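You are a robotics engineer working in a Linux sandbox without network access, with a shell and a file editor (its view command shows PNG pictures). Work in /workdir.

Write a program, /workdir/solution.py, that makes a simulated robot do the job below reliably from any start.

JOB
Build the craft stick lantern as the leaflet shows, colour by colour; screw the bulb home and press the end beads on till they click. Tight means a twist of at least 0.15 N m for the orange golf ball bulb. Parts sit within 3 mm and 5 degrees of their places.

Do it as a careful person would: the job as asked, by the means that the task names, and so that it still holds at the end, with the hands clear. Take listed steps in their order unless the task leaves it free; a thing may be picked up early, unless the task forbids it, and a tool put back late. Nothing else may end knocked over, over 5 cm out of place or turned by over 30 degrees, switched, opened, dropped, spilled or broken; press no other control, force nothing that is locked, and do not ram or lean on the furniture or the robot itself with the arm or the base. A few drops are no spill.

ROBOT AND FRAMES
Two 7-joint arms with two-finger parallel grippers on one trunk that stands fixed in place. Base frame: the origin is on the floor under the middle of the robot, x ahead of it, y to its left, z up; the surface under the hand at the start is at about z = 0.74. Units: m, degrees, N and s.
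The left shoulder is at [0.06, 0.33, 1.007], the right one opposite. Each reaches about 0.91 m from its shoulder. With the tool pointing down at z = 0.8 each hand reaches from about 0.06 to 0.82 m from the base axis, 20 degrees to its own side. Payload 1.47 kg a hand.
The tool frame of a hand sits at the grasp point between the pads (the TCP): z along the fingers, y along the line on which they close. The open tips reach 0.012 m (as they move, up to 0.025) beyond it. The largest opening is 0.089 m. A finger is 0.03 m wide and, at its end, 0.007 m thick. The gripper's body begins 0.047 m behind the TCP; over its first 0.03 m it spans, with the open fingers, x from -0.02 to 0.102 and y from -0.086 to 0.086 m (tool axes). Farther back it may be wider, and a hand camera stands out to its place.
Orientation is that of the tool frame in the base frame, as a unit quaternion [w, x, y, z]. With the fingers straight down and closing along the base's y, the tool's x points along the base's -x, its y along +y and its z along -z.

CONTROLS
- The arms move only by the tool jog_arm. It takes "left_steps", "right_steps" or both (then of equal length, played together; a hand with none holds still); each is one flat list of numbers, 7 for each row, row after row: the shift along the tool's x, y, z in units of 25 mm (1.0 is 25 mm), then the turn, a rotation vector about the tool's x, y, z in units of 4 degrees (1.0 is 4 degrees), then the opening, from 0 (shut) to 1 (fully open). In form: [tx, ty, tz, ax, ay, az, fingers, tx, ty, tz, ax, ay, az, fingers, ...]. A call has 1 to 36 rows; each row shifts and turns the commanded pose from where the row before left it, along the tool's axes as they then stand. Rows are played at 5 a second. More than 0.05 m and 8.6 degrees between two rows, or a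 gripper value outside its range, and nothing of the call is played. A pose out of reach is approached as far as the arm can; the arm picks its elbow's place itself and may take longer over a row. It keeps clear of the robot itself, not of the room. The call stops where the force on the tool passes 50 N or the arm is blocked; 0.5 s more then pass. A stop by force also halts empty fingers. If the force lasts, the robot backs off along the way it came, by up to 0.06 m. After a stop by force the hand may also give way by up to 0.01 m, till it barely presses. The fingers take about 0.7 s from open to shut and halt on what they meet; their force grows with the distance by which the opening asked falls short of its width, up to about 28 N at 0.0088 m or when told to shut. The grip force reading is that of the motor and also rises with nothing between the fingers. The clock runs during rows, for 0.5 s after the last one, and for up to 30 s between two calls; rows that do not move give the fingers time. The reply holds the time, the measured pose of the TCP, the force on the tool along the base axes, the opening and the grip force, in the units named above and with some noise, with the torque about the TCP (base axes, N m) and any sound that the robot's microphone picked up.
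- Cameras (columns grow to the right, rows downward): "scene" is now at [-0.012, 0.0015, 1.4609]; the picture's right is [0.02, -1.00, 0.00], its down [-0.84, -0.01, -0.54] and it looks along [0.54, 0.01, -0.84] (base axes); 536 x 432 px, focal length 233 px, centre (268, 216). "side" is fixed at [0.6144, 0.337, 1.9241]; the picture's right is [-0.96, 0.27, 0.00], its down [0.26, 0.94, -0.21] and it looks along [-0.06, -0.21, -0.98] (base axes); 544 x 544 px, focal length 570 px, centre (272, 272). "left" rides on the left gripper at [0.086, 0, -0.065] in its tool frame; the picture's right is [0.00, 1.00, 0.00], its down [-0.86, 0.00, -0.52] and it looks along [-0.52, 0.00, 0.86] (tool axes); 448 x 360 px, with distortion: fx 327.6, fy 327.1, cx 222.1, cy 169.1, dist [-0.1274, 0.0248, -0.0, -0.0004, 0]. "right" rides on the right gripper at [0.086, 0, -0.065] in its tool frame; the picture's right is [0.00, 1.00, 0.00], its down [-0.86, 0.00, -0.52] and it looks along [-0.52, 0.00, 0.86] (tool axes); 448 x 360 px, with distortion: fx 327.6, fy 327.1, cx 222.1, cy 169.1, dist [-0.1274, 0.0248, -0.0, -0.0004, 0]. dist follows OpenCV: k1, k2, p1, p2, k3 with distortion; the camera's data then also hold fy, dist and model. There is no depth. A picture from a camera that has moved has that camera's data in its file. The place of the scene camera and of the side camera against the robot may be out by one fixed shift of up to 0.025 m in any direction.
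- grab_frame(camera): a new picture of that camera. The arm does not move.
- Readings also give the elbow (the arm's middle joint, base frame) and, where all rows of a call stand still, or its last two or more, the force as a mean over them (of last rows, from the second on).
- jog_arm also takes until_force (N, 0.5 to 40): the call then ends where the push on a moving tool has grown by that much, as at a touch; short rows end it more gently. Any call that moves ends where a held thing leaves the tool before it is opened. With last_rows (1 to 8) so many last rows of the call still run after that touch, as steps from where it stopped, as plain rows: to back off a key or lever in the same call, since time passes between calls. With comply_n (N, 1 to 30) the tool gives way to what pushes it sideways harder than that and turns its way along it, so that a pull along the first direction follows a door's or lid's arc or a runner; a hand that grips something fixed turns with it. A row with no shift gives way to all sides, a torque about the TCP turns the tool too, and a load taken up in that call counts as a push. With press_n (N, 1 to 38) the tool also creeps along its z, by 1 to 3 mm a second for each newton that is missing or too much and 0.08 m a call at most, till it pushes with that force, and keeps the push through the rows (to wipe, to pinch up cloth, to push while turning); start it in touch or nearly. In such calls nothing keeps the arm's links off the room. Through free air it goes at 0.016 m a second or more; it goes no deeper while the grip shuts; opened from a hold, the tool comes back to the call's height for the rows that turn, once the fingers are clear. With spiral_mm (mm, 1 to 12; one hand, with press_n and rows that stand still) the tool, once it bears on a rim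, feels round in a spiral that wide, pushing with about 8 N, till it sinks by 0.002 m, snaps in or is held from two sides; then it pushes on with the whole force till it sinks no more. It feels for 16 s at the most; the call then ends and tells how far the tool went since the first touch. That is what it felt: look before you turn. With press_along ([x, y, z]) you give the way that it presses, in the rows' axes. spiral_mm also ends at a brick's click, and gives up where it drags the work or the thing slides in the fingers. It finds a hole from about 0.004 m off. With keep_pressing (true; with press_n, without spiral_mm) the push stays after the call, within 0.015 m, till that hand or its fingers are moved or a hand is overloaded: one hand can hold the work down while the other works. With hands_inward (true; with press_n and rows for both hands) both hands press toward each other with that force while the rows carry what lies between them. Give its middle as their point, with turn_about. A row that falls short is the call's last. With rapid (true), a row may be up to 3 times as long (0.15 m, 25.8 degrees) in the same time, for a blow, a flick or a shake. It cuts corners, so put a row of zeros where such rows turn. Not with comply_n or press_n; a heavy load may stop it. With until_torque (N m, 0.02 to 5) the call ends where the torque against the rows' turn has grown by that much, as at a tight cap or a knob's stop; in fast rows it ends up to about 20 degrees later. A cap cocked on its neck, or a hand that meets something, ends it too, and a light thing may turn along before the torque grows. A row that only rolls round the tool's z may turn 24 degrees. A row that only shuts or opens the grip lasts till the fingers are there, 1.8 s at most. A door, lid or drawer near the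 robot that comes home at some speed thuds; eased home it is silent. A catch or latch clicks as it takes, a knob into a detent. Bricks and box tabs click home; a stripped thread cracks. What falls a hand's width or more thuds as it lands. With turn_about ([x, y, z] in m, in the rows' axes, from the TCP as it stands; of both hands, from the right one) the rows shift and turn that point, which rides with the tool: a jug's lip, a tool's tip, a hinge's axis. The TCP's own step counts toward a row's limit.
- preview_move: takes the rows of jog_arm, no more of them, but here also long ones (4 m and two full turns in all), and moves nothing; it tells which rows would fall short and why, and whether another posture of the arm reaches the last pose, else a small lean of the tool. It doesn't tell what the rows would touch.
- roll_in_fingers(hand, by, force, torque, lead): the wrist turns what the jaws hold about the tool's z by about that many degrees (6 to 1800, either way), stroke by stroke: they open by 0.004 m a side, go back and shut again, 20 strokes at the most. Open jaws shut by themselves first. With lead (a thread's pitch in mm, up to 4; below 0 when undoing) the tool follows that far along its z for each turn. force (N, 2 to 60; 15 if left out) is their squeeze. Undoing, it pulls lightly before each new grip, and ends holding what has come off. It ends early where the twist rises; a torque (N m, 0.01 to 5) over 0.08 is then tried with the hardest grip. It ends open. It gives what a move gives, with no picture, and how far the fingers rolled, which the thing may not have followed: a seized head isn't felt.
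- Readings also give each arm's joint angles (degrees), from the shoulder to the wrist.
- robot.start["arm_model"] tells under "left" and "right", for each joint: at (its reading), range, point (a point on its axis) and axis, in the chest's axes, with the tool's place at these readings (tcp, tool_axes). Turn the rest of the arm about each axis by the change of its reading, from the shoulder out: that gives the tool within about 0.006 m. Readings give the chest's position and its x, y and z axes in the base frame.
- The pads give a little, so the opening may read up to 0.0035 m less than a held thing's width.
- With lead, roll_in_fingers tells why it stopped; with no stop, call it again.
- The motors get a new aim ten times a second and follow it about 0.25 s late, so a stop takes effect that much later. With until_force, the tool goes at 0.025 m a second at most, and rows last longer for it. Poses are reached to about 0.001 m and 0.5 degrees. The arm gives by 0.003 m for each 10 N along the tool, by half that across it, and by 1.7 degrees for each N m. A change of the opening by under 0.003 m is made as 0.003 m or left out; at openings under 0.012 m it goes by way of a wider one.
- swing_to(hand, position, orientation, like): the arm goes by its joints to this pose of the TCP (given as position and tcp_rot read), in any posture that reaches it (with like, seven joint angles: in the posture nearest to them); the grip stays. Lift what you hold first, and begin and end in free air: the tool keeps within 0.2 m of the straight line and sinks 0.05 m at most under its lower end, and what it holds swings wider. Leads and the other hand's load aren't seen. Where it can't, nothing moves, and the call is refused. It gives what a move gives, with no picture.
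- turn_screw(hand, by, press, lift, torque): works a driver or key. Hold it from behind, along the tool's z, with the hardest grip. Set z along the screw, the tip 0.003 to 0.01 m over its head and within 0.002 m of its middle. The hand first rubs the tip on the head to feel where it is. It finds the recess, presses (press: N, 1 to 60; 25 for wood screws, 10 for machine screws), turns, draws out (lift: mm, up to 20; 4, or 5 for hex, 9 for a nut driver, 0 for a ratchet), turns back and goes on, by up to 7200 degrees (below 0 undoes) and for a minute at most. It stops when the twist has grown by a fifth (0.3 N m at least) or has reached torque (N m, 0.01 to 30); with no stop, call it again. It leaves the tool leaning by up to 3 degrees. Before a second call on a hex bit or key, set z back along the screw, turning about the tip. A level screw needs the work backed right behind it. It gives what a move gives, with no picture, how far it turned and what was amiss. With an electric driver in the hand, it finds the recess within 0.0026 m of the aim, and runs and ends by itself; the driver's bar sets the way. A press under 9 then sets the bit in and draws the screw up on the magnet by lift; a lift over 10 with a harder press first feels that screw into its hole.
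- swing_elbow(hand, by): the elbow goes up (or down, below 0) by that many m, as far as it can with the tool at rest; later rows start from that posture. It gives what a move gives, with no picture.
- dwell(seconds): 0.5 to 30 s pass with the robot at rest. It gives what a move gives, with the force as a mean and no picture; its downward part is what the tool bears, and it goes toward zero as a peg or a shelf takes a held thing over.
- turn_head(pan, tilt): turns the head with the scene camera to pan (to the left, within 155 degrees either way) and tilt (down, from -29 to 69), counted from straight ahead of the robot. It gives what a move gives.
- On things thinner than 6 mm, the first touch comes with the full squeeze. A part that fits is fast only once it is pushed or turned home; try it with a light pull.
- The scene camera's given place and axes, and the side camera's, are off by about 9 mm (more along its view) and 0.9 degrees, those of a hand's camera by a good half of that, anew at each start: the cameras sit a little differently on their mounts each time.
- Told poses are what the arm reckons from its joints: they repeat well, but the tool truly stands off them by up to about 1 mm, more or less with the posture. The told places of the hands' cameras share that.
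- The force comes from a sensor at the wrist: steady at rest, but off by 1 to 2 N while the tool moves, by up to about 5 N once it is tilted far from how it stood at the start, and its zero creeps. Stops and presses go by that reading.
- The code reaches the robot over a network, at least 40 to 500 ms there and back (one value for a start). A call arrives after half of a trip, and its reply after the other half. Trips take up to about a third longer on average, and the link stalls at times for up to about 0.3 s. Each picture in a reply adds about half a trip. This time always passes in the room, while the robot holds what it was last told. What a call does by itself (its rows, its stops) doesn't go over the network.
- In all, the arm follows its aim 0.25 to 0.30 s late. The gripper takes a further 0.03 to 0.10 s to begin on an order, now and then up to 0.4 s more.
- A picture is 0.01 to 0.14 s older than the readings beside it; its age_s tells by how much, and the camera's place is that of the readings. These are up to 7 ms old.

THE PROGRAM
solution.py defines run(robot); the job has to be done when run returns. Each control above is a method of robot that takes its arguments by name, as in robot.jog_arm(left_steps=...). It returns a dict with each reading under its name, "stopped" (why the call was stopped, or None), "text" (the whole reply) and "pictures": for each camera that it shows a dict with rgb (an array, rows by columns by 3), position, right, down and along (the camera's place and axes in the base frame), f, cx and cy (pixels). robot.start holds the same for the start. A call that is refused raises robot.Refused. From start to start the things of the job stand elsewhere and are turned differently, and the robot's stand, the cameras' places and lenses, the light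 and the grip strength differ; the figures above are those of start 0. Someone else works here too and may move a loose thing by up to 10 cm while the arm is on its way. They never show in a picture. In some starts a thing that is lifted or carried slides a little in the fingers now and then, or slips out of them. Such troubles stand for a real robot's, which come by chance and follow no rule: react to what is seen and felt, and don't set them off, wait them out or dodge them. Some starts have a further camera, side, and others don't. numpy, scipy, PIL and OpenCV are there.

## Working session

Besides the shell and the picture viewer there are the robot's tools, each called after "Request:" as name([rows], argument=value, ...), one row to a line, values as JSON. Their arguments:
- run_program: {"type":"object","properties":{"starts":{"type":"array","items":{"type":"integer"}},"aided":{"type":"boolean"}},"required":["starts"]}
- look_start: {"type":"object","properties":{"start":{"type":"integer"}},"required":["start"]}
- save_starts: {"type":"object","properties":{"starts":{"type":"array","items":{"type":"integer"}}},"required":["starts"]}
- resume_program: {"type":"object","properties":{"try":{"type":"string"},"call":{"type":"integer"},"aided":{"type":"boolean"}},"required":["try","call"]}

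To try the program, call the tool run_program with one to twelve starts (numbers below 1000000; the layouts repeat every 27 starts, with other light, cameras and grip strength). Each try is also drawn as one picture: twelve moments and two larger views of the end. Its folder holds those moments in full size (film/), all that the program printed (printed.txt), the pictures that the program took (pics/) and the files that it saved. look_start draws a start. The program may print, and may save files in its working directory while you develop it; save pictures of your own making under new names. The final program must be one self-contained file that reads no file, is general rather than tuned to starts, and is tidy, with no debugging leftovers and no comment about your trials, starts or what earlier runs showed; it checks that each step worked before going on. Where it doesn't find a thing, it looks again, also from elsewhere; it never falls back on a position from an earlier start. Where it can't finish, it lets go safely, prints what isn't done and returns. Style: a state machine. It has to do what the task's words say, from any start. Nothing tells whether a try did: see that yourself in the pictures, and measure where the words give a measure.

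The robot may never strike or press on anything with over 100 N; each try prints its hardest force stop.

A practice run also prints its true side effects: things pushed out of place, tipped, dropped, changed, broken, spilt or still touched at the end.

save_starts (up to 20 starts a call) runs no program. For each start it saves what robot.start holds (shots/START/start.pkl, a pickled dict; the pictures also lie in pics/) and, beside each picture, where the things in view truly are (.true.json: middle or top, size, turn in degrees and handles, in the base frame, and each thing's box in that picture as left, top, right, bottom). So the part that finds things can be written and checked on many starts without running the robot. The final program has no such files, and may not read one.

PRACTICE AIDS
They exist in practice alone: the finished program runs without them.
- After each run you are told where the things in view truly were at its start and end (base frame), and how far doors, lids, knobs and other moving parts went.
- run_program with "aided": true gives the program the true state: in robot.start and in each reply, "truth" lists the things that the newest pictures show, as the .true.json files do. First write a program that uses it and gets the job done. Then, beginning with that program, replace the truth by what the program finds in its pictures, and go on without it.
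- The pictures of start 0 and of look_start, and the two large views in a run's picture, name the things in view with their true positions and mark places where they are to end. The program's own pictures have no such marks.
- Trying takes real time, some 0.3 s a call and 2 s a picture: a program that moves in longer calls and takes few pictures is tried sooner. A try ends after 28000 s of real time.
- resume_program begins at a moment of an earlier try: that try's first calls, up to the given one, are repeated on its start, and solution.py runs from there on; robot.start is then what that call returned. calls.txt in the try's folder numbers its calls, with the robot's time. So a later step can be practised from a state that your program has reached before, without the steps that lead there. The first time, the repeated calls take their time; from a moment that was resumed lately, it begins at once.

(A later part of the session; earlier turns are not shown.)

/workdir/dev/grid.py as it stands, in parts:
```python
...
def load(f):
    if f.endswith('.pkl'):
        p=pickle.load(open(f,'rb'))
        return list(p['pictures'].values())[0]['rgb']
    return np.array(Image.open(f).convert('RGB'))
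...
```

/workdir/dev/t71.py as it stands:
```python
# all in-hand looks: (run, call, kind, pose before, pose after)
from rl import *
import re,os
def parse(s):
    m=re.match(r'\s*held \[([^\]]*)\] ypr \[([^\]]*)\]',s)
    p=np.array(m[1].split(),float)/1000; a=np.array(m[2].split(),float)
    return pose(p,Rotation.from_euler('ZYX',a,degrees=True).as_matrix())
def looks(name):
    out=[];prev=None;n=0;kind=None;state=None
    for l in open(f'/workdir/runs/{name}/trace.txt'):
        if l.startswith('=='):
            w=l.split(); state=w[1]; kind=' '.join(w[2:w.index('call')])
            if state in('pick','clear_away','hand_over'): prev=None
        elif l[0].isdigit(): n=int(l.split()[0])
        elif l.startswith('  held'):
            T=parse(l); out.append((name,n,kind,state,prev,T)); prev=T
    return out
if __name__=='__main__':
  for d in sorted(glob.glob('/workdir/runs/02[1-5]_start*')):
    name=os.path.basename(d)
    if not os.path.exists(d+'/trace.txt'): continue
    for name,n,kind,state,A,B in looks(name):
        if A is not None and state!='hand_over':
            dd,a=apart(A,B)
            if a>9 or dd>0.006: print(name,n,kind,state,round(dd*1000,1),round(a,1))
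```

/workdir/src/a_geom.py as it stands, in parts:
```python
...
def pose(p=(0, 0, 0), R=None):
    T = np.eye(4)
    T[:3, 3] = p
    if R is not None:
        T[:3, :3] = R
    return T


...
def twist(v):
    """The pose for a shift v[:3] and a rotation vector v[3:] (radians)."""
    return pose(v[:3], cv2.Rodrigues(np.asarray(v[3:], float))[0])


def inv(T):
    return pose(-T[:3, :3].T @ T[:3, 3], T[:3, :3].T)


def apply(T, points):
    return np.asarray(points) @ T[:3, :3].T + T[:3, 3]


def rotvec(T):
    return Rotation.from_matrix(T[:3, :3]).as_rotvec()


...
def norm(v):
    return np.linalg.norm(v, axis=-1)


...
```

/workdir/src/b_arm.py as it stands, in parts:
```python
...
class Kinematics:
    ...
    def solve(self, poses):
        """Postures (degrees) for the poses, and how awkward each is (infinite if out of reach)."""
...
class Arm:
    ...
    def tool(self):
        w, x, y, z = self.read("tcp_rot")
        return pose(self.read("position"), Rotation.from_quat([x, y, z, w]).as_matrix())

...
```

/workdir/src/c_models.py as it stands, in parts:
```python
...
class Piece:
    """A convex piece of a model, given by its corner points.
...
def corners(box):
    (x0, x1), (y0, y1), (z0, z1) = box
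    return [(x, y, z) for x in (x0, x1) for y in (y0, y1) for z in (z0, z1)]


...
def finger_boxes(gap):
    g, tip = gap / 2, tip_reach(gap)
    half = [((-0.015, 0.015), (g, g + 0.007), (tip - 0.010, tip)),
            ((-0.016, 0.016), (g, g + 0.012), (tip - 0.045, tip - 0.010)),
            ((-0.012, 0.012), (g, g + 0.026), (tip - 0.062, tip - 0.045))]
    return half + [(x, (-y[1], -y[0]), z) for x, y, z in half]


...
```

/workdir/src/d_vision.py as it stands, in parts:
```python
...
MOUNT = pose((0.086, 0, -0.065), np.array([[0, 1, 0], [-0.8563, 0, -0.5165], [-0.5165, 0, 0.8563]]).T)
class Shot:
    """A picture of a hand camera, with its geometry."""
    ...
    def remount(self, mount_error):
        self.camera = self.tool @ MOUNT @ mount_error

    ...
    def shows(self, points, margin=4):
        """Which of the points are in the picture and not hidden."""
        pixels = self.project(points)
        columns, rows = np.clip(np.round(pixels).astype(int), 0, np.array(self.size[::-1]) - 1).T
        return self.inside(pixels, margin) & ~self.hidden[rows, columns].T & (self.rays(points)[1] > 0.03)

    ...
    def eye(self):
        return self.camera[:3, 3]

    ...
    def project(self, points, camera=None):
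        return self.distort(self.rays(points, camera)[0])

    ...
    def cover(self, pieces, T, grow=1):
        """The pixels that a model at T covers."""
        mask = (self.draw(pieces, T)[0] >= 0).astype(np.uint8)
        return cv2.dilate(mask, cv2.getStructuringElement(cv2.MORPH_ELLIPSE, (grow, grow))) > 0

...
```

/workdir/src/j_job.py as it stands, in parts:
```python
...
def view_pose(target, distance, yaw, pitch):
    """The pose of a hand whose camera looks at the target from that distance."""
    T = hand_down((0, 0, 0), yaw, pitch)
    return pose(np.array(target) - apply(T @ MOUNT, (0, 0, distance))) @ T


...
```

```bash
cd /workdir && cat src/h_plan.py src/i_crew.py
```

```text
# ---------------------------------------------------------------- planning: costs of poses, routes of parts, paths

HOVER = 0.05           # a hand comes down on a part from this far above its grasp
CARRY = 0.03           # a part is carried this far over things, and slowly, so that it has not far to fall
DRAW_BACK = 0.09       # hands that meet come from this far behind, and go back as far
MARGINS = (0.006, 0.003)       # the room on each side of a part between open fingers
DRAG = 0.04            # how far a slat is drawn out from between others
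REGRASP = 6            # the cost of changing the grasp once

# state: the name of the job's state that carries it out; goal: the pose that the part is to get
Choice = namedtuple("Choice", "cost state arm tool opening grasp goal", defaults=[None] * 6)
NO_WAY = Choice(np.inf)


def best_of(*choices):
    return min(choices, key=lambda choice: choice.cost)


def spread(poses, points):
    """The points as they stand at each of the poses."""
    poses = np.asarray(poses, np.float32)
    return points.astype(np.float32) @ poses[:, :3, :3].transpose(0, 2, 1) + poses[:, None, :3, 3]


def lifted(poses, by):
    poses = np.array(poses)
    poses[..., 2, 3] += by
    return poses


def crowding(terrain, tools, opening, may_lift=0.0):
    """The cost of being near things for a hand at these poses, and the lift (up to may_lift) that helps."""
    cost, lift = np.full(len(tools), np.inf), np.zeros(len(tools))
    rows = np.flatnonzero(tools[:, 2, 2] < -0.35)
    hand = hand_points(round(opening, 3))
    backs = np.abs(hand[0][:, 1]) > opening / 2 + 0.005
    for chunk in np.array_split(rows, len(rows) // 500 + 1) if len(rows) else ():
        fingers, body = (spread(tools[chunk], points) for points in hand)
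        tight = np.maximum(terrain.sunk(fingers, 0.002) + 0.001, terrain.sunk(body, 0.006) + 0.003)
        wide = np.maximum(terrain.sunk(fingers[:, backs], 0.008), terrain.sunk(body, 0.012) + 0.004)
        doubt = [terrain.under(terrain.doubt, points) for points in (fingers, body)]
        wanted = [tight + 0.001, wide * (may_lift > 0.02), doubt[0].max(1) * (may_lift < 0.02)]
        lift[chunk] = np.clip(np.max(wanted, 0), 0, may_lift)
        tight, wide = tight - lift[chunk], wide - lift[chunk]
        cost[chunk] = np.where(tight > 0.003, np.inf, 18 * ramp(tight, 0, 0.003)) + 1.5 * ramp(wide, 0, 0.006)
        cost[chunk] += np.minimum(sum(2 * (ramp(d - lift[chunk, None], 0, 0.035) ** 3).sum(1) for d in doubt), 40)
    return cost, lift


def strain(terrain, arm, cost, *stations):
    """The cost with that of the arm's postures added; each station holds a pose for every entry of the cost."""
    cost = np.array(cost, float)
    for tools in stations:
        rows = np.flatnonzero(np.isfinite(cost))
        if len(rows):
            q, awkward = arm.kin.solve(tools[rows])
            forearm = arm.kin.forearm(q)
            clear = (terrain.sunk(forearm, 0.055) < -0.055) & clear_of_other(arm, forearm, tools[rows])
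            cost[rows] += np.where(clear, awkward / len(stations), np.inf)
    for T in arm.barred:
        alike = np.sum(tools[:, :3, :3] * T[:3, :3], (1, 2)) > 2.9
        cost[alike & (norm(tools[:, :3, 3] - T[:3, 3]) < 0.12)] += 5
    return cost


def parking(side):
    return hand_down((0.44, 0.35 * side, TABLE + 0.56), 0, 25)


def clear_of_other(arm, forearm, tools):
    """Whether the forearm and the hand keep away from the other arm's shoulder, and from its hand where that parks."""
    shoulder = arm.kin.shoulder * (1, -1, 1)
    other = [apply(parking(-arm.side), np.linspace(0, -0.25, 4)[:, None] * UP),
             np.linspace(shoulder - 0.25 * UP, shoulder + 0.1 * UP, 5)]
    own = np.hstack([forearm, spread(tools, np.array([(0, 0, -0.16), (0.04, 0, -0.08)]))])
    return norm(own[:, :, None] - np.vstack(other)).min((1, 2)) > 0.215


class Routes:
    """The cheapest ways for a part of a kind from where it lies to one of the places (in the base's axes).

    If no grasp serves for both ends, the part is put down and taken anew, or given to the other hand.
    With no places, it is only to be taken away.
    """

    def __init__(self, world, arms, kind, places, base=None):
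        self.world, self.arms, self.kind, self.places = world, arms, kind, places
        self.base = world.base if base is None else base
        self.terrain = Terrain(world)
        self.rests = self.from_rest = None
        self.mounts, self.onwards = {}, {}

    def mounting(self, arm, k):
        """The best way to mount the part at once from its k-th grasp."""
        if (arm, k) not in self.mounts:
            self.mounts[arm, k] = self.mount(arm, self.kind.grasps[k])
        return self.mounts[arm, k]

    def going_on(self, arm, k):
        """The best next move from its k-th grasp."""
        if (arm, k) not in self.onwards:
            self.onwards[arm, k] = self.onward(arm, self.kind.grasps[k], self.mounting(arm, k))
        return self.onwards[arm, k]

    def onward(self, arm, grasp, direct):
        """The best next move for a hand with this grasp, given its best way to mount the part at once."""
        if direct.cost < REGRASP + 3:
            return direct
        return best_of(direct, self.set_down(arm, grasp), self.hand_over(arm, grasp))

    def mount(self, arm, grasp):
        """The best way to bring the held part home: tool is the lowest pose that the hand can go down to."""
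        best, opening = NO_WAY, grasp.width + 0.008
        for place in self.places if grasp.exact else ():
            twins = np.array(self.kind.twins(place))
            entry = self.kind.mouth - place[2, 3]
            home = self.base @ twins @ grasp.tool
            cost, lift = crowding(self.terrain, home, opening, entry - self.kind.engage)
            tools = lifted(home, lift)
            cost = strain(self.terrain, arm, cost + 20 * lift, tools, lifted(home, entry + 0.025))
            k = cost.argmin()
            best = best_of(best, Choice(cost[k], "mount", arm, tools[k], opening, grasp, twins[k]))
        return best

    def access(self, poses, grasp, margin, arms, may_lift, tilts=(0,)):
        """For parts at the poses: each arm's cost of the grasp, with the hand's pose."""
        about = [pose(self.kind.anchor) @ turn("y", tilt) @ pose(-self.kind.anchor) for tilt in tilts]
        ways = [[twin @ tilt for twin in self.kind.twins(T) for tilt in about] for T in poses]
        tools = np.concatenate(ways) @ grasp.tool
        cost, lift = crowding(self.terrain, tools, grasp.width + 2 * margin, may_lift)
        cost += np.resize(np.abs(tilts), len(cost)) / 8 + 300 * np.minimum(lift, 0.006) + 300 * (MARGINS[0] - margin)
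        tools = lifted(tools, lift)
        ends = np.cumsum([len(way) for way in ways])
        found = {}
        for arm in arms:
            total = strain(self.terrain, arm, cost, tools, lifted(tools, HOVER))
            rows = [start + total[start:end].argmin() for start, end in zip([0, *ends], ends)]
            found[arm] = total[rows], tools[rows]
        return found

    def release(self, grasp, arms):
        return self.access(self.rests, grasp, 0.004, arms, self.kind.release_drop, self.kind.release_tilts)

    def weigh_rests(self):
        """Finds free places to put the part down, and the cost from each; a round part may need up to three."""
        kind, arms = self.kind, self.arms
        radius = min(kind.size / 2 + 0.02, 0.095)
        spots = self.terrain.benches(radius, self.base[:3, 3], [arm.kin.shoulder for arm in arms])
        self.rests = [pose(spot) @ rest for spot in spots for rest in kind.rests()]
        if not self.rests:
            return
        grasps = [grasp for grasp in kind.grasps if grasp.exact or kind.round]
        to_go = {arm: [self.mounting(arm, k).cost for k in range(len(grasps))] for arm in arms}
        taking = [self.access(self.rests, grasp, MARGINS[0], arms, grasp.spare) for grasp in grasps]
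        putting = [self.release(grasp, arms) for grasp in grasps]
        for _ in range(3):
            self.from_rest = np.min([take[arm][0] + grasp.cost + cost for arm in arms
                                     for grasp, take, cost in zip(grasps, taking, to_go[arm])], 0)
            for arm in arms:
                by_rest = [np.min(put[arm][0] + self.from_rest) + REGRASP for put in putting]
                to_go[arm] = np.minimum(to_go[arm], by_rest)

    def set_down(self, arm, grasp):
        """The best way to put the held part down for another grasp."""
        if self.rests is None:
            self.weigh_rests()
        if not self.rests:
            return NO_WAY
        cost, tools = self.release(grasp, [arm])[arm]
        cost += self.from_rest + REGRASP
        k = cost.argmin()
        return Choice(cost[k], "set_down", arm, tools[k], grasp.width + 0.01, grasp, self.rests[k])

    def hand_over(self, giver, held):
        """The best way for the other hand to take a slat that is held from below or from the side."""
        if not isinstance(self.kind, Slat) or held.tool[2, 2] < -0.6:
            return NO_WAY
        taker = self.arms[1 - self.arms.index(giver)]

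        def reach(arm, tools, cost):
            cost = np.where((tools[:, 1, 2] * arm.side < -0.4) & (tools[:, 2, 2] < 0.2), cost, np.inf)
            return strain(self.terrain, arm, cost, tools, tools @ shift(z=-DRAW_BACK))

        def swept(tool, opening):
            points = np.vstack(hand_points(round(opening, 3)))
            return np.vstack([apply(tool @ shift(z=-back), points) for back in (0, 0.03, 0.06)])

        air = np.array([hand_down((x, 0, self.world.table + 0.3), yaw, pitch) @ turn("z", roll) @ inv(held.tool)
                        for x in (0.38, 0.46) for yaw in np.array([30, 50, 70, 90]) * -giver.side
                        for pitch in (45, 65, 85) for roll in range(0, 360, 30)])
        given = reach(giver, air @ held.tool, np.full(len(air), REGRASP))
        giving, best = cKDTree(swept(held.tool, held.width + 0.014)), NO_WAY
        for (k, grasp), twin in product(enumerate(self.kind.grasps), self.kind.twins(np.eye(4))):
            tool, opening = twin @ grasp.tool, grasp.width + 0.016
            if grasp.exact and np.isinf(giving.query(swept(tool, opening), distance_upper_bound=0.009)[0].min()):
                cost = given + grasp.cost + self.mounting(taker, k).cost
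                cost = reach(taker, air @ tool, np.where(cost < best.cost, cost, np.inf))
                n = cost.argmin()
                best = best_of(best, Choice(cost[n], "hand_over", taker, air[n] @ tool, opening, grasp, air[n]))
        return best

    def pick(self, part, failed=()):
        """The best way to take a loose part; failed holds the hand's poses of earlier tries."""
        best = NO_WAY
        T = part.pose if self.places else self.kind.as_taken_anyhow(part.pose)
        rounds = [(0, self.mounting), (REGRASP, self.going_on)] if self.places else [(0, lambda arm, k: Choice(0))]
        for (least, further), (k, grasp), margin in product(rounds, enumerate(self.kind.grasps), MARGINS):
            if grasp.cost + least < best.cost and (grasp.exact or further != self.mounting):
                for arm, ((cost,), (tool,)) in self.access([T], grasp, margin, self.arms, grasp.spare).items():
                    cost += grasp.cost + arm.parked * 0.5
                    cost += sum(8 * np.less(apart(other, tool), (0.01, 18)).all() for other in failed)
                    if cost + least < best.cost:
                        cost += further(arm, k).cost
                        best = best_of(best, Choice(cost, None, arm, tool, grasp.width + 2 * margin, grasp))
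        return best


def press_pose(terrain, arms, centre, radius):
    """The best (arm, pose) for shut fingers to bear on a ball from above."""
    tools = np.array([hand_down(centre, yaw, pitch) @ shift(z=-radius - tip_reach(0))
                      for pitch in range(0, 41, 8) for yaw in range(0, 360, 15)])
    cost = crowding(terrain, lifted(tools, 0.008), 0.0)[0] + 30 * (1 + tools[:, 2, 2])
    return cheapest([strain(terrain, arm, cost + arm.parked, tools, lifted(tools, 0.03)) for arm in arms], arms, tools)


def screwing_pose(terrain, arms, centre):
    """The best (arm, pose) to turn the bulb from, with the wrist free to roll either way."""
    tools = np.array([hand_down(centre, yaw) @ shift(z=0.018 - tip_reach(0.045)) for yaw in range(0, 360, 15)])
    costs = [np.abs(arm.kin.solve(tools)[0][:, 6]) / 60 + arm.parked / 2 for arm in arms]
    return cheapest([strain(terrain, *pair, tools, lifted(tools, HOVER)) for pair in zip(arms, costs)], arms, tools)


def dragging_poses(terrain, arms, slats):
    """The best (arm, (first pose, last pose)) for a fingertip's edge to draw one of the slats along its length."""
    ways, cost = [], []
    for rank, slat in enumerate(slats):
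        for T in slat.kind.twins(slat.pose):
            ahead = apply(T, [(x, 0, 0.004) for x in np.arange(0.09, 0.08 + DRAG, 0.005)])
            beside = apply(T, list(product(np.arange(0, 0.075, 0.005), (-0.018, 0.018), [0.012])))
            price = 10 * np.sum(terrain.under(np.maximum(terrain.grown(0.006), terrain.doubt), ahead) > 0)
            price += 5 * rank + np.sum(terrain.under(terrain.height, beside) > 0)
            for yaw, pitch in product(range(0, 360, 30), (20, 35)):
                tool = hand_down(apply(T, LAYER * UP), yaw, pitch) @ shift(0.015, 0, -tip_reach(0))
                ways.append((tool, pose(DRAG * T[:3, 0]) @ tool))
                cost.append(price + pitch / 10)
    if not ways:
        raise OutOfReach("nothing can be taken or drawn out of the way")
    first, last = np.array(ways).swapaxes(0, 1)
    cost += crowding(terrain, lifted(first, 0.003), 0.0)[0] + crowding(terrain, lifted(last, 0.003), 0.0)[0]
    return cheapest([strain(terrain, arm, cost, last, lifted(first, 0.03)) for arm in arms], arms, ways)


def cheapest(costs, arms, tools):
    if not np.isfinite(np.min(costs)):
        raise OutOfReach("no hand can get there")
    arm, k = np.unravel_index(np.argmin(costs), np.shape(costs))
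    return arms[arm], tools[k]


def viewpoint(terrain, arms, target, distance, earlier, whim):
    """The best (arm, pose) for a clear look at the target, from elsewhere than the earlier pictures."""
    directions = [UP] + [apply(turn("z", azimuth) @ turn("y", tilt), UP)
                         for tilt in (20, 40) for azimuth in range(0, 360, 30)]
    tools, cost = [], []
    for direction in directions:
        eye = target + distance * direction
        blocked = terrain.sunk(np.linspace(target + 0.05 * direction, eye, 40), 0.012) > 0
        angles = [np.degrees(np.arccos(min(1, np.dot(direction, unit(shot.eye - target))))) for shot in earlier]
        price = 30 * blocked + sum(max(0, 50 - angle) ** 2 / 150 for angle in angles)
        price += (0 if earlier else 8 * (1 - direction[2])) + whim * CHANCE.random()
        for roll in range(0, 360, 30):
            tools.append(frame_from(eye, -direction, np.array([0, 1.0, 0])) @ turn("z", roll) @ inv(MOUNT))
            cost.append(price + 2 * (1 + tools[-1][2, 2]))
    tools = np.array(tools)
    clear = terrain.sunk(spread(tools, np.vstack(hand_points(0.07))), 0.03) < -0.035
    cost = np.where(clear & (tools[:, 2, 2] < -0.3), cost, np.inf)
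    return cheapest([strain(terrain, arm, cost, tools) + np.abs(arm.kin.solve(tools)[0] - arm.joints).max(1) / 60
                     + 2 * arm.parked for arm in arms], arms, tools)


def low_path(terrain, arm, goal, cloud):
    """Poses that carry a part to the goal no higher over things than need be; none if the arm can't go that way."""
    now, then = arm.kin.solve([arm.aim, goal])[0]
    count = 3 + int(max(apart(arm.aim, goal)[0] / 0.012, np.abs(then - now).max() / 6))
    tools = arm.kin.forward(np.radians(np.linspace(now, then, count)))[0]
    tools[[0, -1]] = arm.aim, goal
    need = tools[:, 2, 3] + terrain.sunk(spread(tools, cloud), 0.025) + CARRY
    need[[0, -1]] = np.maximum(need[[0, -1]], tools[[0, -1], 2, 3])
    steps = 0.024 * np.abs(np.subtract.outer(range(count), range(count)))
    tools[:, 2, 3] = np.max(need - steps, 1)
    smooth = np.abs(np.diff([arm.joints, *arm.kin.solve(tools)[0]], axis=0)).max() < 30
    return list(tools) if smooth and np.isfinite(strain(terrain, arm, np.zeros(count), tools)).all() else []


def path(terrain, arm, goal, cloud):
    """A way for a hand with this cloud of points: up to a first pose, a swing to a second, down to the goal."""
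    def ladder(T):
        back = unit((arm.kin.shoulder - T[:3, 3]) * (1, 1, 0))
        rungs = [(rise + pull / 2, pose(UP * rise + back * pull) @ T)
                 for rise in (0, 0.03, 0.06, 0.1, 0.14, 0.19, 0.25) for pull in (0, 0.6 * rise, 0.6 * rise + 0.06)]
        q, awkward = arm.kin.solve([rung for _, rung in rungs])
        depth = max(0, terrain.sunk(apply(T, cloud), 0.004)) + 0.001
        for (price, rung), posture, extra in zip(rungs, q, awkward):
            line = [pose(p, T[:3, :3]) for p in np.linspace(T[:3, 3], rung[:3, 3], 8)]
            if np.isfinite(extra) and terrain.sunk(spread(line, cloud), 0.004).max() < depth:
                yield price + extra / 100, rung, posture

    now = arm.kin.solve([arm.aim])[0][0]
    starts = [(price, T, arm.joints + q - now) for price, T, q in ladder(arm.aim)] or [(0, arm.aim, arm.joints)]
    for start, end in sorted(product(starts, ladder(goal)), key=lambda pair: pair[0][0] + pair[1][0]):
        postures = np.linspace(start[2], end[2], 6 + int(np.abs(end[2] - start[2]).max() / 3))
        tools = arm.kin.forward(np.radians(postures))[0]
        forearm = arm.kin.forearm(postures)
        clear = clear_of_other(arm, forearm, tools)
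        if (terrain.sunk(spread(tools, cloud), 0.025).max() < -0.015 and terrain.sunk(forearm, 0.055).max() < -0.065
                and clear[clear.argmax():].all()):
            return start[1], end[1], end[2]
    raise OutOfReach(f"there is no clear way for the {arm.name} arm")


# ---------------------------------------------------------------- moving about and looking

class Crew:
    """Both arms at work in the world: one is out while the other waits high up on its own side."""

    def __init__(self, robot, world):
        self.robot, self.world = robot, world
        self.left, self.right = self.arms = [Arm(robot, name) for name in ("left", "right")]
        self.whim = 0             # how much chance has a say in the choice of a view, so that a new try differs

    def other(self, arm):
        return self.left if arm is self.right else self.right

    @staticmethod
    def cloud(arm):
        """Points on the hand and on what it holds."""
        gap = arm.grasp.width if arm.held else arm.opening
        return np.vstack([*hand_points(round(gap, 3))] + ([apply(arm.held.pose, arm.held.kind.hull)] if arm.held else []))

    def travel(self, arm, goal, alone=True):
        """Takes the hand to the goal, clear of everything known."""
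        if alone:
            self.park(self.other(arm))
        terrain, cloud = Terrain(self.world), self.cloud(arm)
        distance, degrees = apart(arm.aim, goal)
        line = [pose(p, T[:3, :3]) for p in np.linspace(arm.aim[:3, 3], goal[:3, 3], 12) for T in (arm.aim, goal)]
        arm.parked = False
        if distance > 0.12 or degrees > 8 or terrain.sunk(spread(line, cloud), 0.004).max() > -0.002:
            if arm.held and (way := low_path(terrain, arm, goal, cloud)):
                return arm.go(*way, goal, step=0.016)
            first, second, posture = path(terrain, arm, goal, cloud)
            arm.go(first)
            arm.swing(second, posture)
        arm.go(goal, step=0.02)

    def park(self, arm):
        if not arm.parked:
            self.travel(arm, parking(arm.side), alone=False)
            arm.parked = True

    def rise(self, arm, height=HOVER):
        """Straight up, as far as the arm reaches."""
        goals = [lifted(arm.aim, part * height) for part in (1, 0.7, 0.4)]
        reachable = [T for T, cost in zip(goals, arm.kin.solve(goals)[1]) if np.isfinite(cost)]
        arm.go((reachable or goals)[0], step=0.012)

    def look(self, arm):
        arm.settle()
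        picture = self.robot.grab_frame(camera=arm.name)["pictures"][arm.name]
        return Shot(picture, arm.tool[:3, 3], arm.gap, arm.mount_error)

    def look_from(self, arm, tool):
        self.travel(arm, tool)
        return self.look(arm)

    def look_at(self, target, distance, earlier=()):
        """A picture of the target by whichever empty hand has the better view."""
        arms = [arm for arm in self.arms if not arm.held]
        arm, tool = viewpoint(Terrain(self.world), arms, target, distance, earlier, self.whim)
        arm.grip(max(arm.opening, 0.07))
        return self.look_from(arm, tool)

    @staticmethod
    def close_on(arm, part):
        """Shuts the fingers on the part; they open again if they don't stop at its width."""
        opening = arm.opening
        arm.grip(0)
        if not -0.0045 < arm.gap - arm.grasp.width < 0.003:
            arm.grip(opening)
            raise Trouble(f"the fingers did not close on the {part.kind.name} as they should")
        arm.held = part.moved(inv(arm.tool))

    @staticmethod
    def has_lost(arm):
        return arm.gap < arm.grasp.width / 2 - 0.002

    def look_in_hand(self, arm):
        """Measures how the held part sits in the fingers; gives the picture of all else."""
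        shot, kind = self.look(arm), arm.held.kind
        if self.has_lost(arm):
            raise Trouble(f"the {kind.name} is not in the fingers")
        pads = pose(arm.held.middle) if kind.round else shift(z=tip_reach(arm.grasp.width) - 0.008)

        def after(slide):
            """How likely it is that the part slid so, and its fit."""
            fit = Fit([shot], kind.model, shot.tool @ pads @ slide @ inv(pads) @ arm.held.pose, kind.slack_in_hand)
            return (fit.score - 0.1) * fit.seen / (1 + np.degrees(norm(rotvec(slide))) / 200), fit

        evidence, fit = after(np.eye(4))
        if fit.support < 0.8:
            fit = max([(1.15 * evidence, fit), *map(after, kind.slides())], key=lambda pair: pair[0])[1]
        if fit.share(kind.colour) < 0.33:
            raise Trouble(f"the {kind.name} does not show in the fingers")
        arm.held.pose = inv(shot.tool) @ fit.pose
        return shot.without(arm.held.moved(shot.tool).pieces())

    def let_go(self, arm, opening):
        arm.grip(opening)
        arm.held = None
```

```bash
cd /workdir/dev && ls sight_*.pkl | tr '\n' ' '; echo; cat t82.py; ls -t t*.py | head -5; cat $(ls -t t*.py | head -1); cat rl.py | head -80
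```

```text
sight_024_start37.pkl sight_024_start40.pkl sight_024_start41.pkl sight_024_start42.pkl sight_024_start44.pkl sight_024_start45.pkl sight_024_start49.pkl sight_025_start54.pkl sight_025_start56.pkl sight_025_start59.pkl sight_025_start61.pkl sight_025_start66.pkl sight_025_start70.pkl sight_025_start73.pkl sight_025_start74.pkl sight_025_start75.pkl sight_025_start78.pkl 
from t71 import *
for d in sorted(glob.glob('/workdir/runs/02[345]_start*')):
    name=os.path.basename(d)
    if not os.path.exists(d+'/snaps.pkl'): continue
    shots=pickle.load(open(d+'/snaps.pkl','rb'))['shots']
    acc={'left':[],'right':[]}
    for _,n,kn,state,A,B in looks(name):
        if 'slat' in kn and A is None and B[2,2]<-0.7 and n in shots:
            c=apply(B,(0,0,0.014)); acc[shots[n][0]].append((c[1]*1000,np.degrees(B[1,0]*np.sign(B[0,0]))))
    print(name,*[f"{k}: n={len(v)} y {np.median(v,0)[0]:+.1f} yaw {np.median(v,0)[1]:+.2f}" for k,v in acc.items() if v],sep='   ')
t85.py
t84.py
t83.py
t82.py
t81.py
from rl import *
import os
D=[]
for name in ('025_start61','025_start74','024_start41','024_start49','025_start70'):
    r=Run(name)
    for n,(arm,tcp,gap,_) in sorted(r.shots.items()):
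        p=json.load(open(f'/workdir/runs/{name}/pics/{r.files[n]}.json'))
        axes=np.column_stack([p['right'],p['down'],p['along']]); R=axes@MOUNT[:3,:3].T
        d=np.array(p['position'])-R@MOUNT[:3,3]-tcp; D.append(d)
        if norm(d)>0.0012 or (name=='025_start61' and n<22): print(name,n,(d*1000).round(1),p.get('age_s'))
D=np.array(D)*1000; print(D.mean(0),D.std(0),np.percentile(norm(D),(50,90,99,100)),len(D)); print(p.keys(), p)
# helpers to reload a run
from lib import *
class Run:
    def __init__(s, name):
        s.name = name; d = pickle.load(open(f'/workdir/runs/{name}/snaps.pkl','rb')); s.snaps=d['snaps']; s.shots=d['shots']; s.start=d['start']
        s.K={k.name:k for k in KINDS}
        fs=sorted((f.split('/')[-1][:-4] for f in glob.glob(f'/workdir/runs/{name}/pics/*.png')),key=lambda f:int(f.split('_')[0])); fs=[f for f in fs if not f.startswith('000')]
        if len(fs)!=len(s.shots): print('pics',len(fs),'shots',len(s.shots))
        s.files=dict(zip(sorted(s.shots)[::-1],fs[::-1]))
    def snap(s, call, state=None):
        c=[x for x in s.snaps if x[0]<=call and (state is None or x[1]==state)]
        return c[-1][2]
    def last(s): return s.snaps[-1][2]
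    def shot(s, n, M=None):
        arm,tcp,gap,_=s.shots[n]
        if M is None: M=s.last()['arms'][0 if arm=='left' else 1]['mount_error']
        f=s.files[n]
        return Shot(loadpic(s.name,f),tcp,gap,M)
    def part(s,p): return None if p is None else Part(s.K[p[0]],p[1])
    def job(s, call, state=None):
        import zlib
        d=s.snap(call,state); r=R(); r.start=s.start; r.Refused=Exception; job=Job(r); P=s.part; w=job.world
        vars(w).update(d['world']); w.built = [P(p) for p in d['built']]; w.parts = [P(p) for p in d['parts']]
        w.votes = np.frombuffer(zlib.decompress(d['votes']), np.float16).reshape(w.votes.shape).astype(np.float32)
        job.steps = [(s.K[k], pl) for k, pl in d['steps']]; vars(job).update(d['job'])
        for a, e in zip(job.crew.arms, d['arms']):
            vars(a).update(e); a.held = P(e['held']); a.grasp = e['grasp'] and Grasp(*(e['grasp'] + (0.004,))[:5])
            if a.name == d['arm']: job.arm = a
        job.part = P(d['part']) if d['index'] is None else w.parts[d['index']]
        return job
def save(ims,cols=2,path='/workdir/dev/v.png'):
    h=max(i.shape[0] for i in ims);w=max(i.shape[1] for i in ims); rows=(len(ims)+cols-1)//cols
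    out=np.zeros((rows*h,cols*w,3),np.uint8)
    for k,i in enumerate(ims): out[k//cols*h:k//cols*h+i.shape[0],k%cols*w:k%cols*w+i.shape[1]]=i
    cv2.imwrite(path,out[...,::-1])
def fitview(sh,pieces,f,scale=3,crop=True):
    im=cv2.resize(sh.rgb.astype(np.uint8),None,fx=scale,fy=scale,interpolation=cv2.INTER_CUBIC)
    m=cv2.resize(sh.hidden.astype(np.uint8),None,fx=scale,fy=scale,interpolation=0); im[(m-cv2.erode(m,np.ones((3,3))))>0]=(255,0,255)
    _,P,n,t,b,o=f.match(sh,pieces,2)
    if not len(P): return im
    uv=sh.project(apply(f.pose,P)); miss=np.sum((uv-t)*n,1)
    for u,mi,be in zip(uv,miss,b):
        c=(0,255,255) if abs(mi)<1.2 and be>0.12 else (255,0,0) if be>0.12 else (255,255,0)
        cv2.circle(im,tuple(np.round(((u+0.5)*scale-0.5)*16).astype(int)),16,c,-1,cv2.LINE_AA,4)
    if crop:
        lo=np.maximum((uv.min(0)-20)*scale,0).astype(int); hi=((uv.max(0)+20)*scale).astype(int); im=im[lo[1]:hi[1],lo[0]:hi[0]]
    return im
```

```bash
cd /workdir/dev && cat harness.py; cat ed.py; grep -l sight_ t*.py
```

```text
import pickle, time, zlib, os, functools, traceback
np.set_printoptions(precision=4, suppress=True, linewidth=170)
def fmt(T): return 'None' if T is None else f"{(T[:3,3]*1000).round(1)} ypr {Rotation.from_matrix(T[:3,:3]).as_euler('ZYX',degrees=True).round(1)}"
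def report(f):
    if f.seen < 10: return 'unseen'
    names=np.array([p.colour for p in f.pieces])
    return f'sc {f.score:.2f} '+' '.join(f"{c}:{(names==c).sum()}/{f.good[names==c].mean():.2f}" for c in sorted(set(names)))
class Spy:
    def __init__(s, robot):
        s._r = robot; s.start = robot.start; s.Refused = robot.Refused; s.n = 0; s.t = 0; s.log = open('trace.txt', 'w'); s.truth = robot.start.get('truth'); s.pics = {}
    def say(s, *a): print(*a, file=s.log, flush=True)
    def __getattr__(s, name):
        f = getattr(s._r, name)
        def g(**kw):
            s.n += 1
            try: r = f(**kw)
            except s._r.Refused as e:
                s.say(s.n, name, 'REFUSED', e); raise
            h = kw.get('hand') or ('left' if 'left_steps' in kw else 'right' if 'right_steps' in kw else None)
            opts = ' '.join(f"{k[:5]}={len(v) // 7 if k.endswith('steps') else v}" for k, v in kw.items() if k not in ('like', 'position', 'orientation', 'hand', 'press_along'))
            line = f'{s.n} {name[:5]} {opts}'
            if h and 'time_s' in r:
                s.t = r['time_s']; w,x,y,z = r[h+'_tcp_rot']; M = Rotation.from_quat([x,y,z,w]).as_matrix()
                line += f" t={s.t} {h[0]} p{r[h+'_position']} z{M[:,2].round(2)} F{r[h+'_contact_force']} T{r[h+'_wrist_torque']} g {r[h+'_finger_gap']} J{np.round(r[h+'_joint angles']).astype(int)}"
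            if r.get('stopped'): line += ' STOP ' + str(r['stopped'])
            extra = [l for l in r['text'].split('\n') if not l.startswith(('time_s', 'left_', 'right_', 'chest', 'head', 'taken', 'left joints', 'right joints', 'stopped'))]
            if extra: line += ' | ' + ' | '.join(extra)
            s.say(line)
            if 'truth' in r: s.truth = r['truth']
            return r
        return g
def snapshot(job):
    w = job.world; P = lambda p: None if p is None else (p.kind.name, p.pose)
    return dict(world=dict(table=w.table, leaflet=w.leaflet, base=w.base, surveyed=w.surveyed), built=[P(p) for p in w.built], parts=[P(p) for p in w.parts],
        votes=zlib.compress(w.votes.astype(np.float16).tobytes(), 1), steps=[(k.name, list(pl)) for k, pl in job.steps],
        arms=[dict({k: getattr(a, k) for k in ('aim', 'opening', 'mount_error', 'parked', 'clicked')}, reply={k: v for k, v in a.reply.items() if k not in ('pictures', 'truth')}, held=P(a.held), grasp=a.grasp and tuple(a.grasp)) for a in job.crew.arms],
        arm=job.arm and job.arm.name, part=P(job.part), index=w.parts.index(job.part) if job.part in w.parts else None, job=dict(place=job.place, tries=job.tries, failed=list(job.failed)))
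def restore(job, d):
    K = {k.name: k for k in KINDS}; P = lambda p: None if p is None else Part(K[p[0]], p[1]); w = job.world
    vars(w).update(d['world']); w.built = [P(p) for p in d['built']]; w.parts = [P(p) for p in d['parts']]
    w.votes = np.frombuffer(zlib.decompress(d['votes']), np.float16).reshape(w.votes.shape).astype(np.float32)
    job.steps = [(K[k], pl) for k, pl in d['steps']]; vars(job).update(d['job'])
    for a, e in zip(job.crew.arms, d['arms']):
        vars(a).update(e); a.held = P(e['held']); a.grasp = e['grasp'] and Grasp(*(e['grasp'] + (0.004,))[:5])
        if a.name == d['arm']: job.arm = a
    job.part = P(d['part']) if d['index'] is None else w.parts[d['index']]
STATES = 'survey choose search inspect pick make_room clear_away drag route set_down lay_aside hand_over mount find_lantern check push_down screw press_bead done recover stop'.split()
def torture(spy):
    what, n = TORTURE; left = [n]; rng = np.random.default_rng(int(abs(spy.start['right_position'][0] * 1e4 + spy.start['pictures']['scene']['position'][0] * 1e6)) + n)
    survey, choose, mount = Job.survey, Job.choose, Job.mount; last = [None]
    def survey2(job):
        nxt = survey(job); w = what if isinstance(what, str) else what[rng.integers(len(what))]
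        odd = [p for p in job.world.parts if isinstance(p.kind, Slat) and p.pose[2, 2] < 0.9]
        if w == 'slat': job.steps = [(odd[0].kind if odd else list(SLATS.values())[rng.integers(3)], job.steps[1][1][:1])]
        else: job.steps = [s for s in job.steps if s[0].name == w]
        print('torture', job.kind.name)
        return nxt
    def choose2(job):
        parts = [p for p in job.world.parts if job.steps and p.kind is job.kind]
        if not parts: return choose(job)
        job.in_the_way = False
        job.part = min(parts, key=lambda p: p.pose[2, 2] if last[0] is None else norm(p.middle - last[0]))
        return job.inspect
    def mount2(job):
        if not left[0]: return mount(job) if isinstance(job.kind, Slat) else job.stop
        left[0] -= 1; arm = job.arm; t = Terrain(job.world); b = job.world.base[:3, 3]
        for _ in range(500):
            p = np.array([rng.uniform(0.42, 0.74), b[1] + rng.uniform(-0.33, 0.38), rng.uniform(0.82, 0.87)])
            T = hand_down(p, rng.uniform(0, 360), rng.uniform(0, 35), rng.uniform(-50, 50))
            if (norm((p - b)[:2]) > 0.19 or NEAR) and t.sunk(apply(T, job.crew.cloud(arm)), 0.025) < -0.02 and strain(t, arm, [0], T[None])[0] < 2: break
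        job.crew.travel(arm, T); job.part = arm.held.moved(arm.tool); last[0] = job.part.middle
        job.crew.let_go(arm, 0.07); job.tries = 0; job.failed = []; job.routes = None
        print(f'[{spy.n}] drop', last[0].round(2))
        return job.recover
    pick = Job.pick; drags = [2]
    def pick2(job):
        if drags[0] and isinstance(job.kind, Slat) and job.part.pose[2, 2] > 0.95:
            drags[0] -= 1; print(f'[{spy.n}] forced drag'); return job.drag
        return pick(job)
    for name, f in (('pick', pick2), ('survey', survey2), ('choose', choose2), ('mount', mount2)): f.__name__ = name; setattr(Job, name, f)
def run(robot):
    spy = Spy(robot); snaps = []; shots = {}
    if RESUME:
        old = pickle.load(open(RESUME[0], 'rb')); spy.start = dict(old['start']); spy.n = RESUME[1]
    def wrap_state(name):
        f = getattr(Job, name)
        @functools.wraps(f)
        def g(job):
            snaps.append((spy.n, name, snapshot(job)))
            spy.say('==', name, job.steps[0][0].name if job.steps else '', 'call', spy.n, 't', spy.t, 'tries', job.tries)
            t0 = time.process_time()
            try: nxt = f(job)
            except Trouble as e: spy.say('!!', name, e); raise
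            if name == 'survey': spy.say('  base', fmt(job.world.base), [fmt(a.mount_error) for a in job.crew.arms], [(p.kind.name[:3], round(float(p.pose[2, 2]), 1)) for p in job.world.parts if p.pose[2, 2] < 0.9], len(job.world.parts))
            if name == 'inspect': spy.say('  part', fmt(job.part.pose), 'axis', job.part.pose[:3, 2].round(2))
            if name == 'route': spy.say('  choice', round(job.choice.cost, 1), fmt(job.choice.tool))
            if name in ("set_down", "clear_away", "drag", "hand_over", "search", 'lay_aside', 'find_lantern', 'push_down') and VERBOSE: print(f'[{spy.n}] {name}', job.kind.name)
            if name == 'done' and STOP_AFTER and len(job.world.built) >= STOP_AFTER: return None
            return nxt
        setattr(Job, name, g)
    if TORTURE: torture(spy)
    for name in STATES: wrap_state(name)
    def after(cls, name, tell):
        f = getattr(cls, name)
        def g(*a, **k):
            r = f(*a, **k); tell(r, *a); return r
        setattr(cls, name, g)
    after(Crew, 'look', lambda r, c, arm: shots.__setitem__(spy.n, (arm.name, arm.tool[:3, 3], arm.gap, spy.truth)))
    after(Crew, 'look_in_hand', lambda r, c, arm: spy.say('  held', fmt(arm.held.pose), 'world', fmt(r.tool @ arm.held.pose), 'rel', fmt(inv(c.world.base) @ r.tool @ arm.held.pose)))
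    after(World, 'fit_base', lambda r, w, *a: spy.say('  base', r and fmt(r.pose), r and report(r)))
    after(World, 'fit_mounted', lambda r, w, sh, k, place: spy.say('  seat', r is not None and fmt(inv(place) @ r)))
    after(Routes, 'pick', lambda c, r, part, *a: spy.say('  pickplan', part.middle.round(3), round(c.cost, 1), c.arm and c.arm.name, c.grasp and c.grasp.exact, c.tool is not None and c.tool[:3, 2].round(2)))
    after(Job, 'try_twist', lambda r, *a: spy.say('  twist', r))
    job = Job(spy)
    if RESUME:
        n, name, d = [s for s in old['snaps'] if s[0] == RESUME[1] and s[1] == RESUME[2]][0]
        restore(job, d); job.survey = getattr(job, name)
    try: job.run()
    except Exception:
        spy.say(traceback.format_exc()); print(traceback.format_exc()[-700:])
    finally:
        pickle.dump(dict(snaps=snaps, shots=shots, start={k: v for k, v in spy.start.items() if k != 'pictures'}), open('snaps.pkl', 'wb'))
        print('calls', spy.n, 'time', spy.t, 'built', len(job.world.built))
def sub(f,a,b,n=1):
    f='/workdir/src/'+f if '/' not in f else f
    s=open(f).read(); assert s.count(a)>=1,(f,a); open(f,'w').write(s.replace(a,b) if n==0 else s.replace(a,b,n))
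def between(f,a,b,new):
    f='/workdir/src/'+f if '/' not in f else f
    s=open(f).read(); i=s.index(a); j=s.index(b,i) if b else len(s); open(f,'w').write(s[:i]+new+s[j:])
t84.py
```

```bash
cd /workdir/dev && cat t84.py; python t82.py 2>/dev/null | tail -32; python - <<'E'
import pickle,numpy as np
D,M=pickle.load(open('sight_025_start61.pkl','rb'))
for call,state,arm,v,s in D[:22]: print(call,state,arm,len(s),v['tool'][:3,3].round(2),v['tool'][:3,2].round(2))
print(v.keys())
E
```

```text
# collect slat sightings (hole pixels) for all pictures before the frame step
from rl import *
import os
ends = np.array([(-PITCH, 0, LAYER), (PITCH, 0, LAYER)])
def light(sh):
    s=copy(sh); s.rgb=s.smooth=s.colours=s.hidden=None; return s
names=[os.path.basename(d) for d in sorted(glob.glob('/workdir/runs/02[45]_start*')) if os.path.exists(d+'/snaps.pkl')]
for name in names[int(sys.argv[1])::2]:
    r=Run(name); out=[]
    for n in sorted(r.shots):
        st=[s for s in r.snaps if s[0]<n][-1]
        if st[1] not in('survey','inspect') or len(st[2]['built'])>9: continue
        sh=r.shot(n); seen=[]
        for kind in SLATS.values():
            for f in kind.find(sh,0.74):
                holes=apply(f.pose,ends)
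                if f.share('hole')>0.6 and f.pose[2,2]>0.9 and sh.shows(holes,8).all(): seen.append((holes,sh.project(holes)))
        out.append((n,st[1],r.shots[n][0],vars(light(sh)),seen))
    pickle.dump((out,[a['mount_error'] for a in r.last()['arms']]),open(f'sight_{name}.pkl','wb'))
023_start15
023_start16   left: n=4 y +0.0 yaw -0.05   right: n=1 y -0.1 yaw +0.00
023_start17
023_start18
023_start19
023_start20
023_start21
023_start22   left: n=4 y -0.2 yaw -0.10   right: n=1 y +0.6 yaw +0.10
024_start37   left: n=8 y +0.1 yaw -0.50   right: n=4 y +0.5 yaw +0.10
024_start40   left: n=8 y +0.5 yaw +0.35   right: n=4 y +0.5 yaw +0.20
024_start41   left: n=9 y +0.0 yaw -1.50   right: n=3 y -0.1 yaw +0.00
024_start42   left: n=8 y +0.3 yaw +0.40   right: n=4 y -0.1 yaw +0.35
024_start44   left: n=8 y -0.2 yaw +0.00   right: n=4 y -0.5 yaw +0.15
024_start45   left: n=6 y +0.2 yaw +0.25   right: n=6 y -0.1 yaw +0.15
024_start49   left: n=8 y +0.6 yaw +0.80   right: n=4 y -0.1 yaw +0.15
025_start54   left: n=9 y +0.7 yaw +0.30   right: n=3 y -0.1 yaw -0.20
025_start56   left: n=6 y +0.0 yaw -0.00   right: n=6 y +0.2 yaw +0.00
025_start59   left: n=5 y +0.3 yaw +0.10   right: n=6 y +0.2 yaw -0.10
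025_start61   left: n=5 y +0.3 yaw +0.20   right: n=7 y -1.6 yaw -0.70
025_start66   left: n=6 y +0.6 yaw -0.00   right: n=6 y +0.5 yaw +0.10
025_start70   left: n=8 y +0.7 yaw +0.10   right: n=5 y +0.1 yaw +0.00
025_start73   left: n=7 y +0.3 yaw +0.10   right: n=5 y -0.0 yaw +0.40
025_start74   left: n=10 y +0.1 yaw +0.10   right: n=2 y +0.4 yaw +0.25
025_start75   left: n=6 y +0.2 yaw +0.10   right: n=6 y +0.1 yaw +0.10
025_start78   left: n=7 y +0.7 yaw +0.30   right: n=5 y -0.2 yaw -0.20
7 survey right 4 [ 0.51 -0.01  1.11] [ 0.43  0.2  -0.88]
10 survey right 4 [ 0.54 -0.44  1.11] [ 0.51 -0.   -0.86]
13 survey right 3 [ 0.56 -0.44  0.97] [ 0.71 -0.   -0.71]
16 survey right 2 [ 0.6  -0.37  0.94] [ 0.  0. -1.]
20 survey right 4 [ 0.6  -0.51  0.94] [ 0.  0. -1.]
23 survey right 1 [ 0.62 -0.39  1.14] [ 0.94  0.   -0.34]
26 survey right 1 [ 0.62 -0.45  1.14] [ 0.94 -0.   -0.34]
29 survey right 0 [ 0.48 -0.14  1.01] [ 0.51  0.   -0.86]
32 survey right 0 [ 0.52 -0.17  1.01] [ 0.28  0.01 -0.96]
35 survey right 0 [ 0.7  -0.15  1.05] [ 0.61  0.28 -0.74]
39 survey left 6 [0.54 0.16 1.11] [ 0.51  0.   -0.86]
42 survey left 4 [0.56 0.16 0.97] [ 0.71 -0.   -0.71]
45 survey left 1 [0.6  0.23 0.94] [-0.  0. -1.]
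49 survey left 5 [0.6  0.1  0.94] [-0.  0. -1.]
53 inspect right 1 [ 0.58 -0.48  0.89] [ 0.16 -0.11 -0.98]
56 inspect right 4 [ 0.53 -0.51  0.88] [ 0.39  0.05 -0.92]
59 inspect right 0 [ 0.59 -0.43  0.89] [ 0.08 -0.26 -0.96]
105 inspect right 3 [ 0.56 -0.37  0.92] [ 0.   -0.19 -0.98]
108 inspect right 4 [ 0.63 -0.34  0.9 ] [-0.21 -0.25 -0.94]
120 inspect right 1 [ 0.5  -0.44  0.91] [ 0.26  0.45 -0.86]
123 inspect right 2 [ 0.59 -0.39  0.9 ] [-0.35  0.15 -0.92]
155 inspect right 4 [0.57 0.22 0.91] [ 0.45  0.05 -0.89]
dict_keys(['tool', 'camera', 'focal', 'centre', 'dist', 'rgb', 'size', 'smooth', 'hidden', 'colours'])
```

```bash
cd /workdir/dev && cat > t86.py <<'E'
from rl import *
D,M=pickle.load(open('sight_025_start61.pkl','rb'))
proto=D[1][3]
def mk(tool):
    s=Shot.__new__(Shot); vars(s).update(proto); s.tool=tool; s.remount(np.eye(4)); s.hidden=np.zeros(s.size,bool)
    s.hidden=s.cover([Piece(corners(box)) for box in finger_boxes(0.089)], tool, grow=9); return s
rng=np.random.default_rng(1)
target=np.array([0.67,-0.44,0.75])
# slat layouts from records
lay=[]
for f in sorted(glob.glob('sight_*.pkl')):
    d,_=pickle.load(open(f,'rb'))
    for arm in('right','left'):
        S=[];tg=None
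        v=[x for x in d if x[1]=='survey' and x[2]==arm]
        v=v[1:5] if arm=='right' else v[:4]
        sh=mk(v[0][3]['tool']); tg=apply(sh.camera,(0,0,0.46))+(0.02,0,0)
        for x in v:
            for h,_ in x[4]:
                if all(norm((h-o).mean(0))>0.02 for o in S): S.append(h)
        lay.append((np.array(S)-tg+target,arm))
print([len(l[0]) for l in lay])
def sim(views,n=3):
    errs=[]
    shots=[mk(view_pose(target+(a,b,0),d,y,p)) for a,b,d,y,p in views]
    for S,arm in lay:
        obs=[(i,k) for i,s in enumerate(shots) for k in range(len(S)) if s.shows(S[k],8).all() and rng.random()<0.85]
        ns=len(shots)
        def res(x):
            m=x[:6]; off=x[6:6+6*ns].reshape(-1,6); P=S+x[6+6*ns:].reshape(-1,2,3)
            cams=[pose(o[:3])@s.tool@twist([0,0,0,*o[3:]])@MOUNT@twist(m) for s,o in zip(shots,off)]
            return np.concatenate([shots[i].project(P[k],cams[i]).ravel() for i,k in obs]+[norm(P[:,0]-P[:,1])/0.0005,P[...,2].ravel()/0.001])
        N=6+6*ns+6*len(S); r=res(np.zeros(N)); J=np.column_stack([res(e)-r for e in np.eye(N)*1e-6])/1e-6
        sig=np.r_[[0.04]*6,([0.004]*3+[1e-7]*3)*ns,[0.2]*6*len(S)]
        K=np.linalg.solve(J.T@J+np.diag(sig**-2),J.T)
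        for _ in range(100):
            x=np.r_[rng.normal(0,1,6)*([0.003]*3+[0.006]*3),(rng.normal(0,1,(ns,6))*([0.0005]*3+[0.001]*3)).ravel(),np.zeros(6*len(S))]
            e=J@x; e[:4*len(obs)]+=rng.normal(0,0.2,4*len(obs)); e[-2*len(S):]+=rng.normal(0,0.5)
            m=(K@e)[:6]-x[:6]; E=MOUNT@twist(m)@inv(MOUNT); errs.append(np.r_[E[:3,3]*1000,np.degrees(rotvec(E))])
    errs=np.array(errs); return errs.std(0).round(2), np.percentile(np.abs(errs[:,5]),99).round(2), [s.tool[:3,3].round(2).tolist() for s in shots[4:]]
cur=[(-0.02,0,0.46,0,31),(0.06,0,0.34,0,45),(0,0,0.3,90,0),(0,0,0.3,-90,0)]
print(sim(cur))
print(sim(cur+[(0,0,0.32,45,15),(0,0,0.32,-45,15)]))
print(sim(cur+[(0,0,0.36,60,25),(0,0,0.36,-60,25)]))
print(sim(cur+[(0,0,0.38,70,35),(0,0,0.38,-70,35)]))
print(sim(cur+[(0,0.13,0.42,0,31),(0,-0.13,0.42,0,31)]))
print(sim(cur+[(0,0.13,0.42,0,31),(0,-0.13,0.42,0,31),(0,0,0.36,60,25),(0,0,0.36,-60,25)]))
print(sim(cur+[(0,0.1,0.42,-20,31),(0,-0.1,0.42,20,31)]))
print(sim(cur+[(0,0.0,0.42,-60,-10),(0,-0.0,0.42,60,-10)]))
print(sim(cur+[(0,0.0,0.42,-90,0),(0,-0.0,0.42,90,0)]))
E
python t86.py
```

```text
[4, 7, 5, 7, 5, 7, 5, 7, 5, 7, 5, 7, 5, 7, 5, 7, 5, 7, 5, 6, 4, 6, 4, 7, 5, 7, 4, 6, 5, 7, 5, 7, 5, 7]
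(array([0.43, 0.58, 0.65, 0.11, 0.1 , 0.26]), np.float64(0.66), [])
(array([0.38, 0.46, 0.58, 0.09, 0.08, 0.24]), np.float64(0.64), [[0.69, -0.42, 0.97], [0.69, -0.46, 0.97]])
(array([0.4 , 0.48, 0.59, 0.1 , 0.08, 0.24]), np.float64(0.64), [[0.66, -0.45, 1.01], [0.66, -0.43, 1.01]])
(array([0.42, 0.45, 0.56, 0.1 , 0.08, 0.22]), np.float64(0.56), [[0.65, -0.5, 1.03], [0.65, -0.38, 1.03]])
(array([0.43, 0.46, 0.61, 0.08, 0.09, 0.16]), np.float64(0.41), [[0.63, -0.31, 1.07], [0.63, -0.57, 1.07]])
(array([0.39, 0.4 , 0.57, 0.08, 0.08, 0.15]), np.float64(0.39), [[0.63, -0.31, 1.07], [0.63, -0.57, 1.07], [0.66, -0.45, 1.01], [0.66, -0.43, 1.01]])
(array([0.42, 0.47, 0.6 , 0.09, 0.08, 0.19]), np.float64(0.48), [[0.63, -0.33, 1.07], [0.63, -0.55, 1.07]])
(array([0.35, 0.51, 0.63, 0.07, 0.08, 0.2 ]), np.float64(0.54), [[0.76, -0.6, 1.02], [0.76, -0.28, 1.02]])
(array([0.36, 0.51, 0.62, 0.09, 0.08, 0.23]), np.float64(0.62), [[0.67, -0.57, 1.04], [0.67, -0.31, 1.04]])
```

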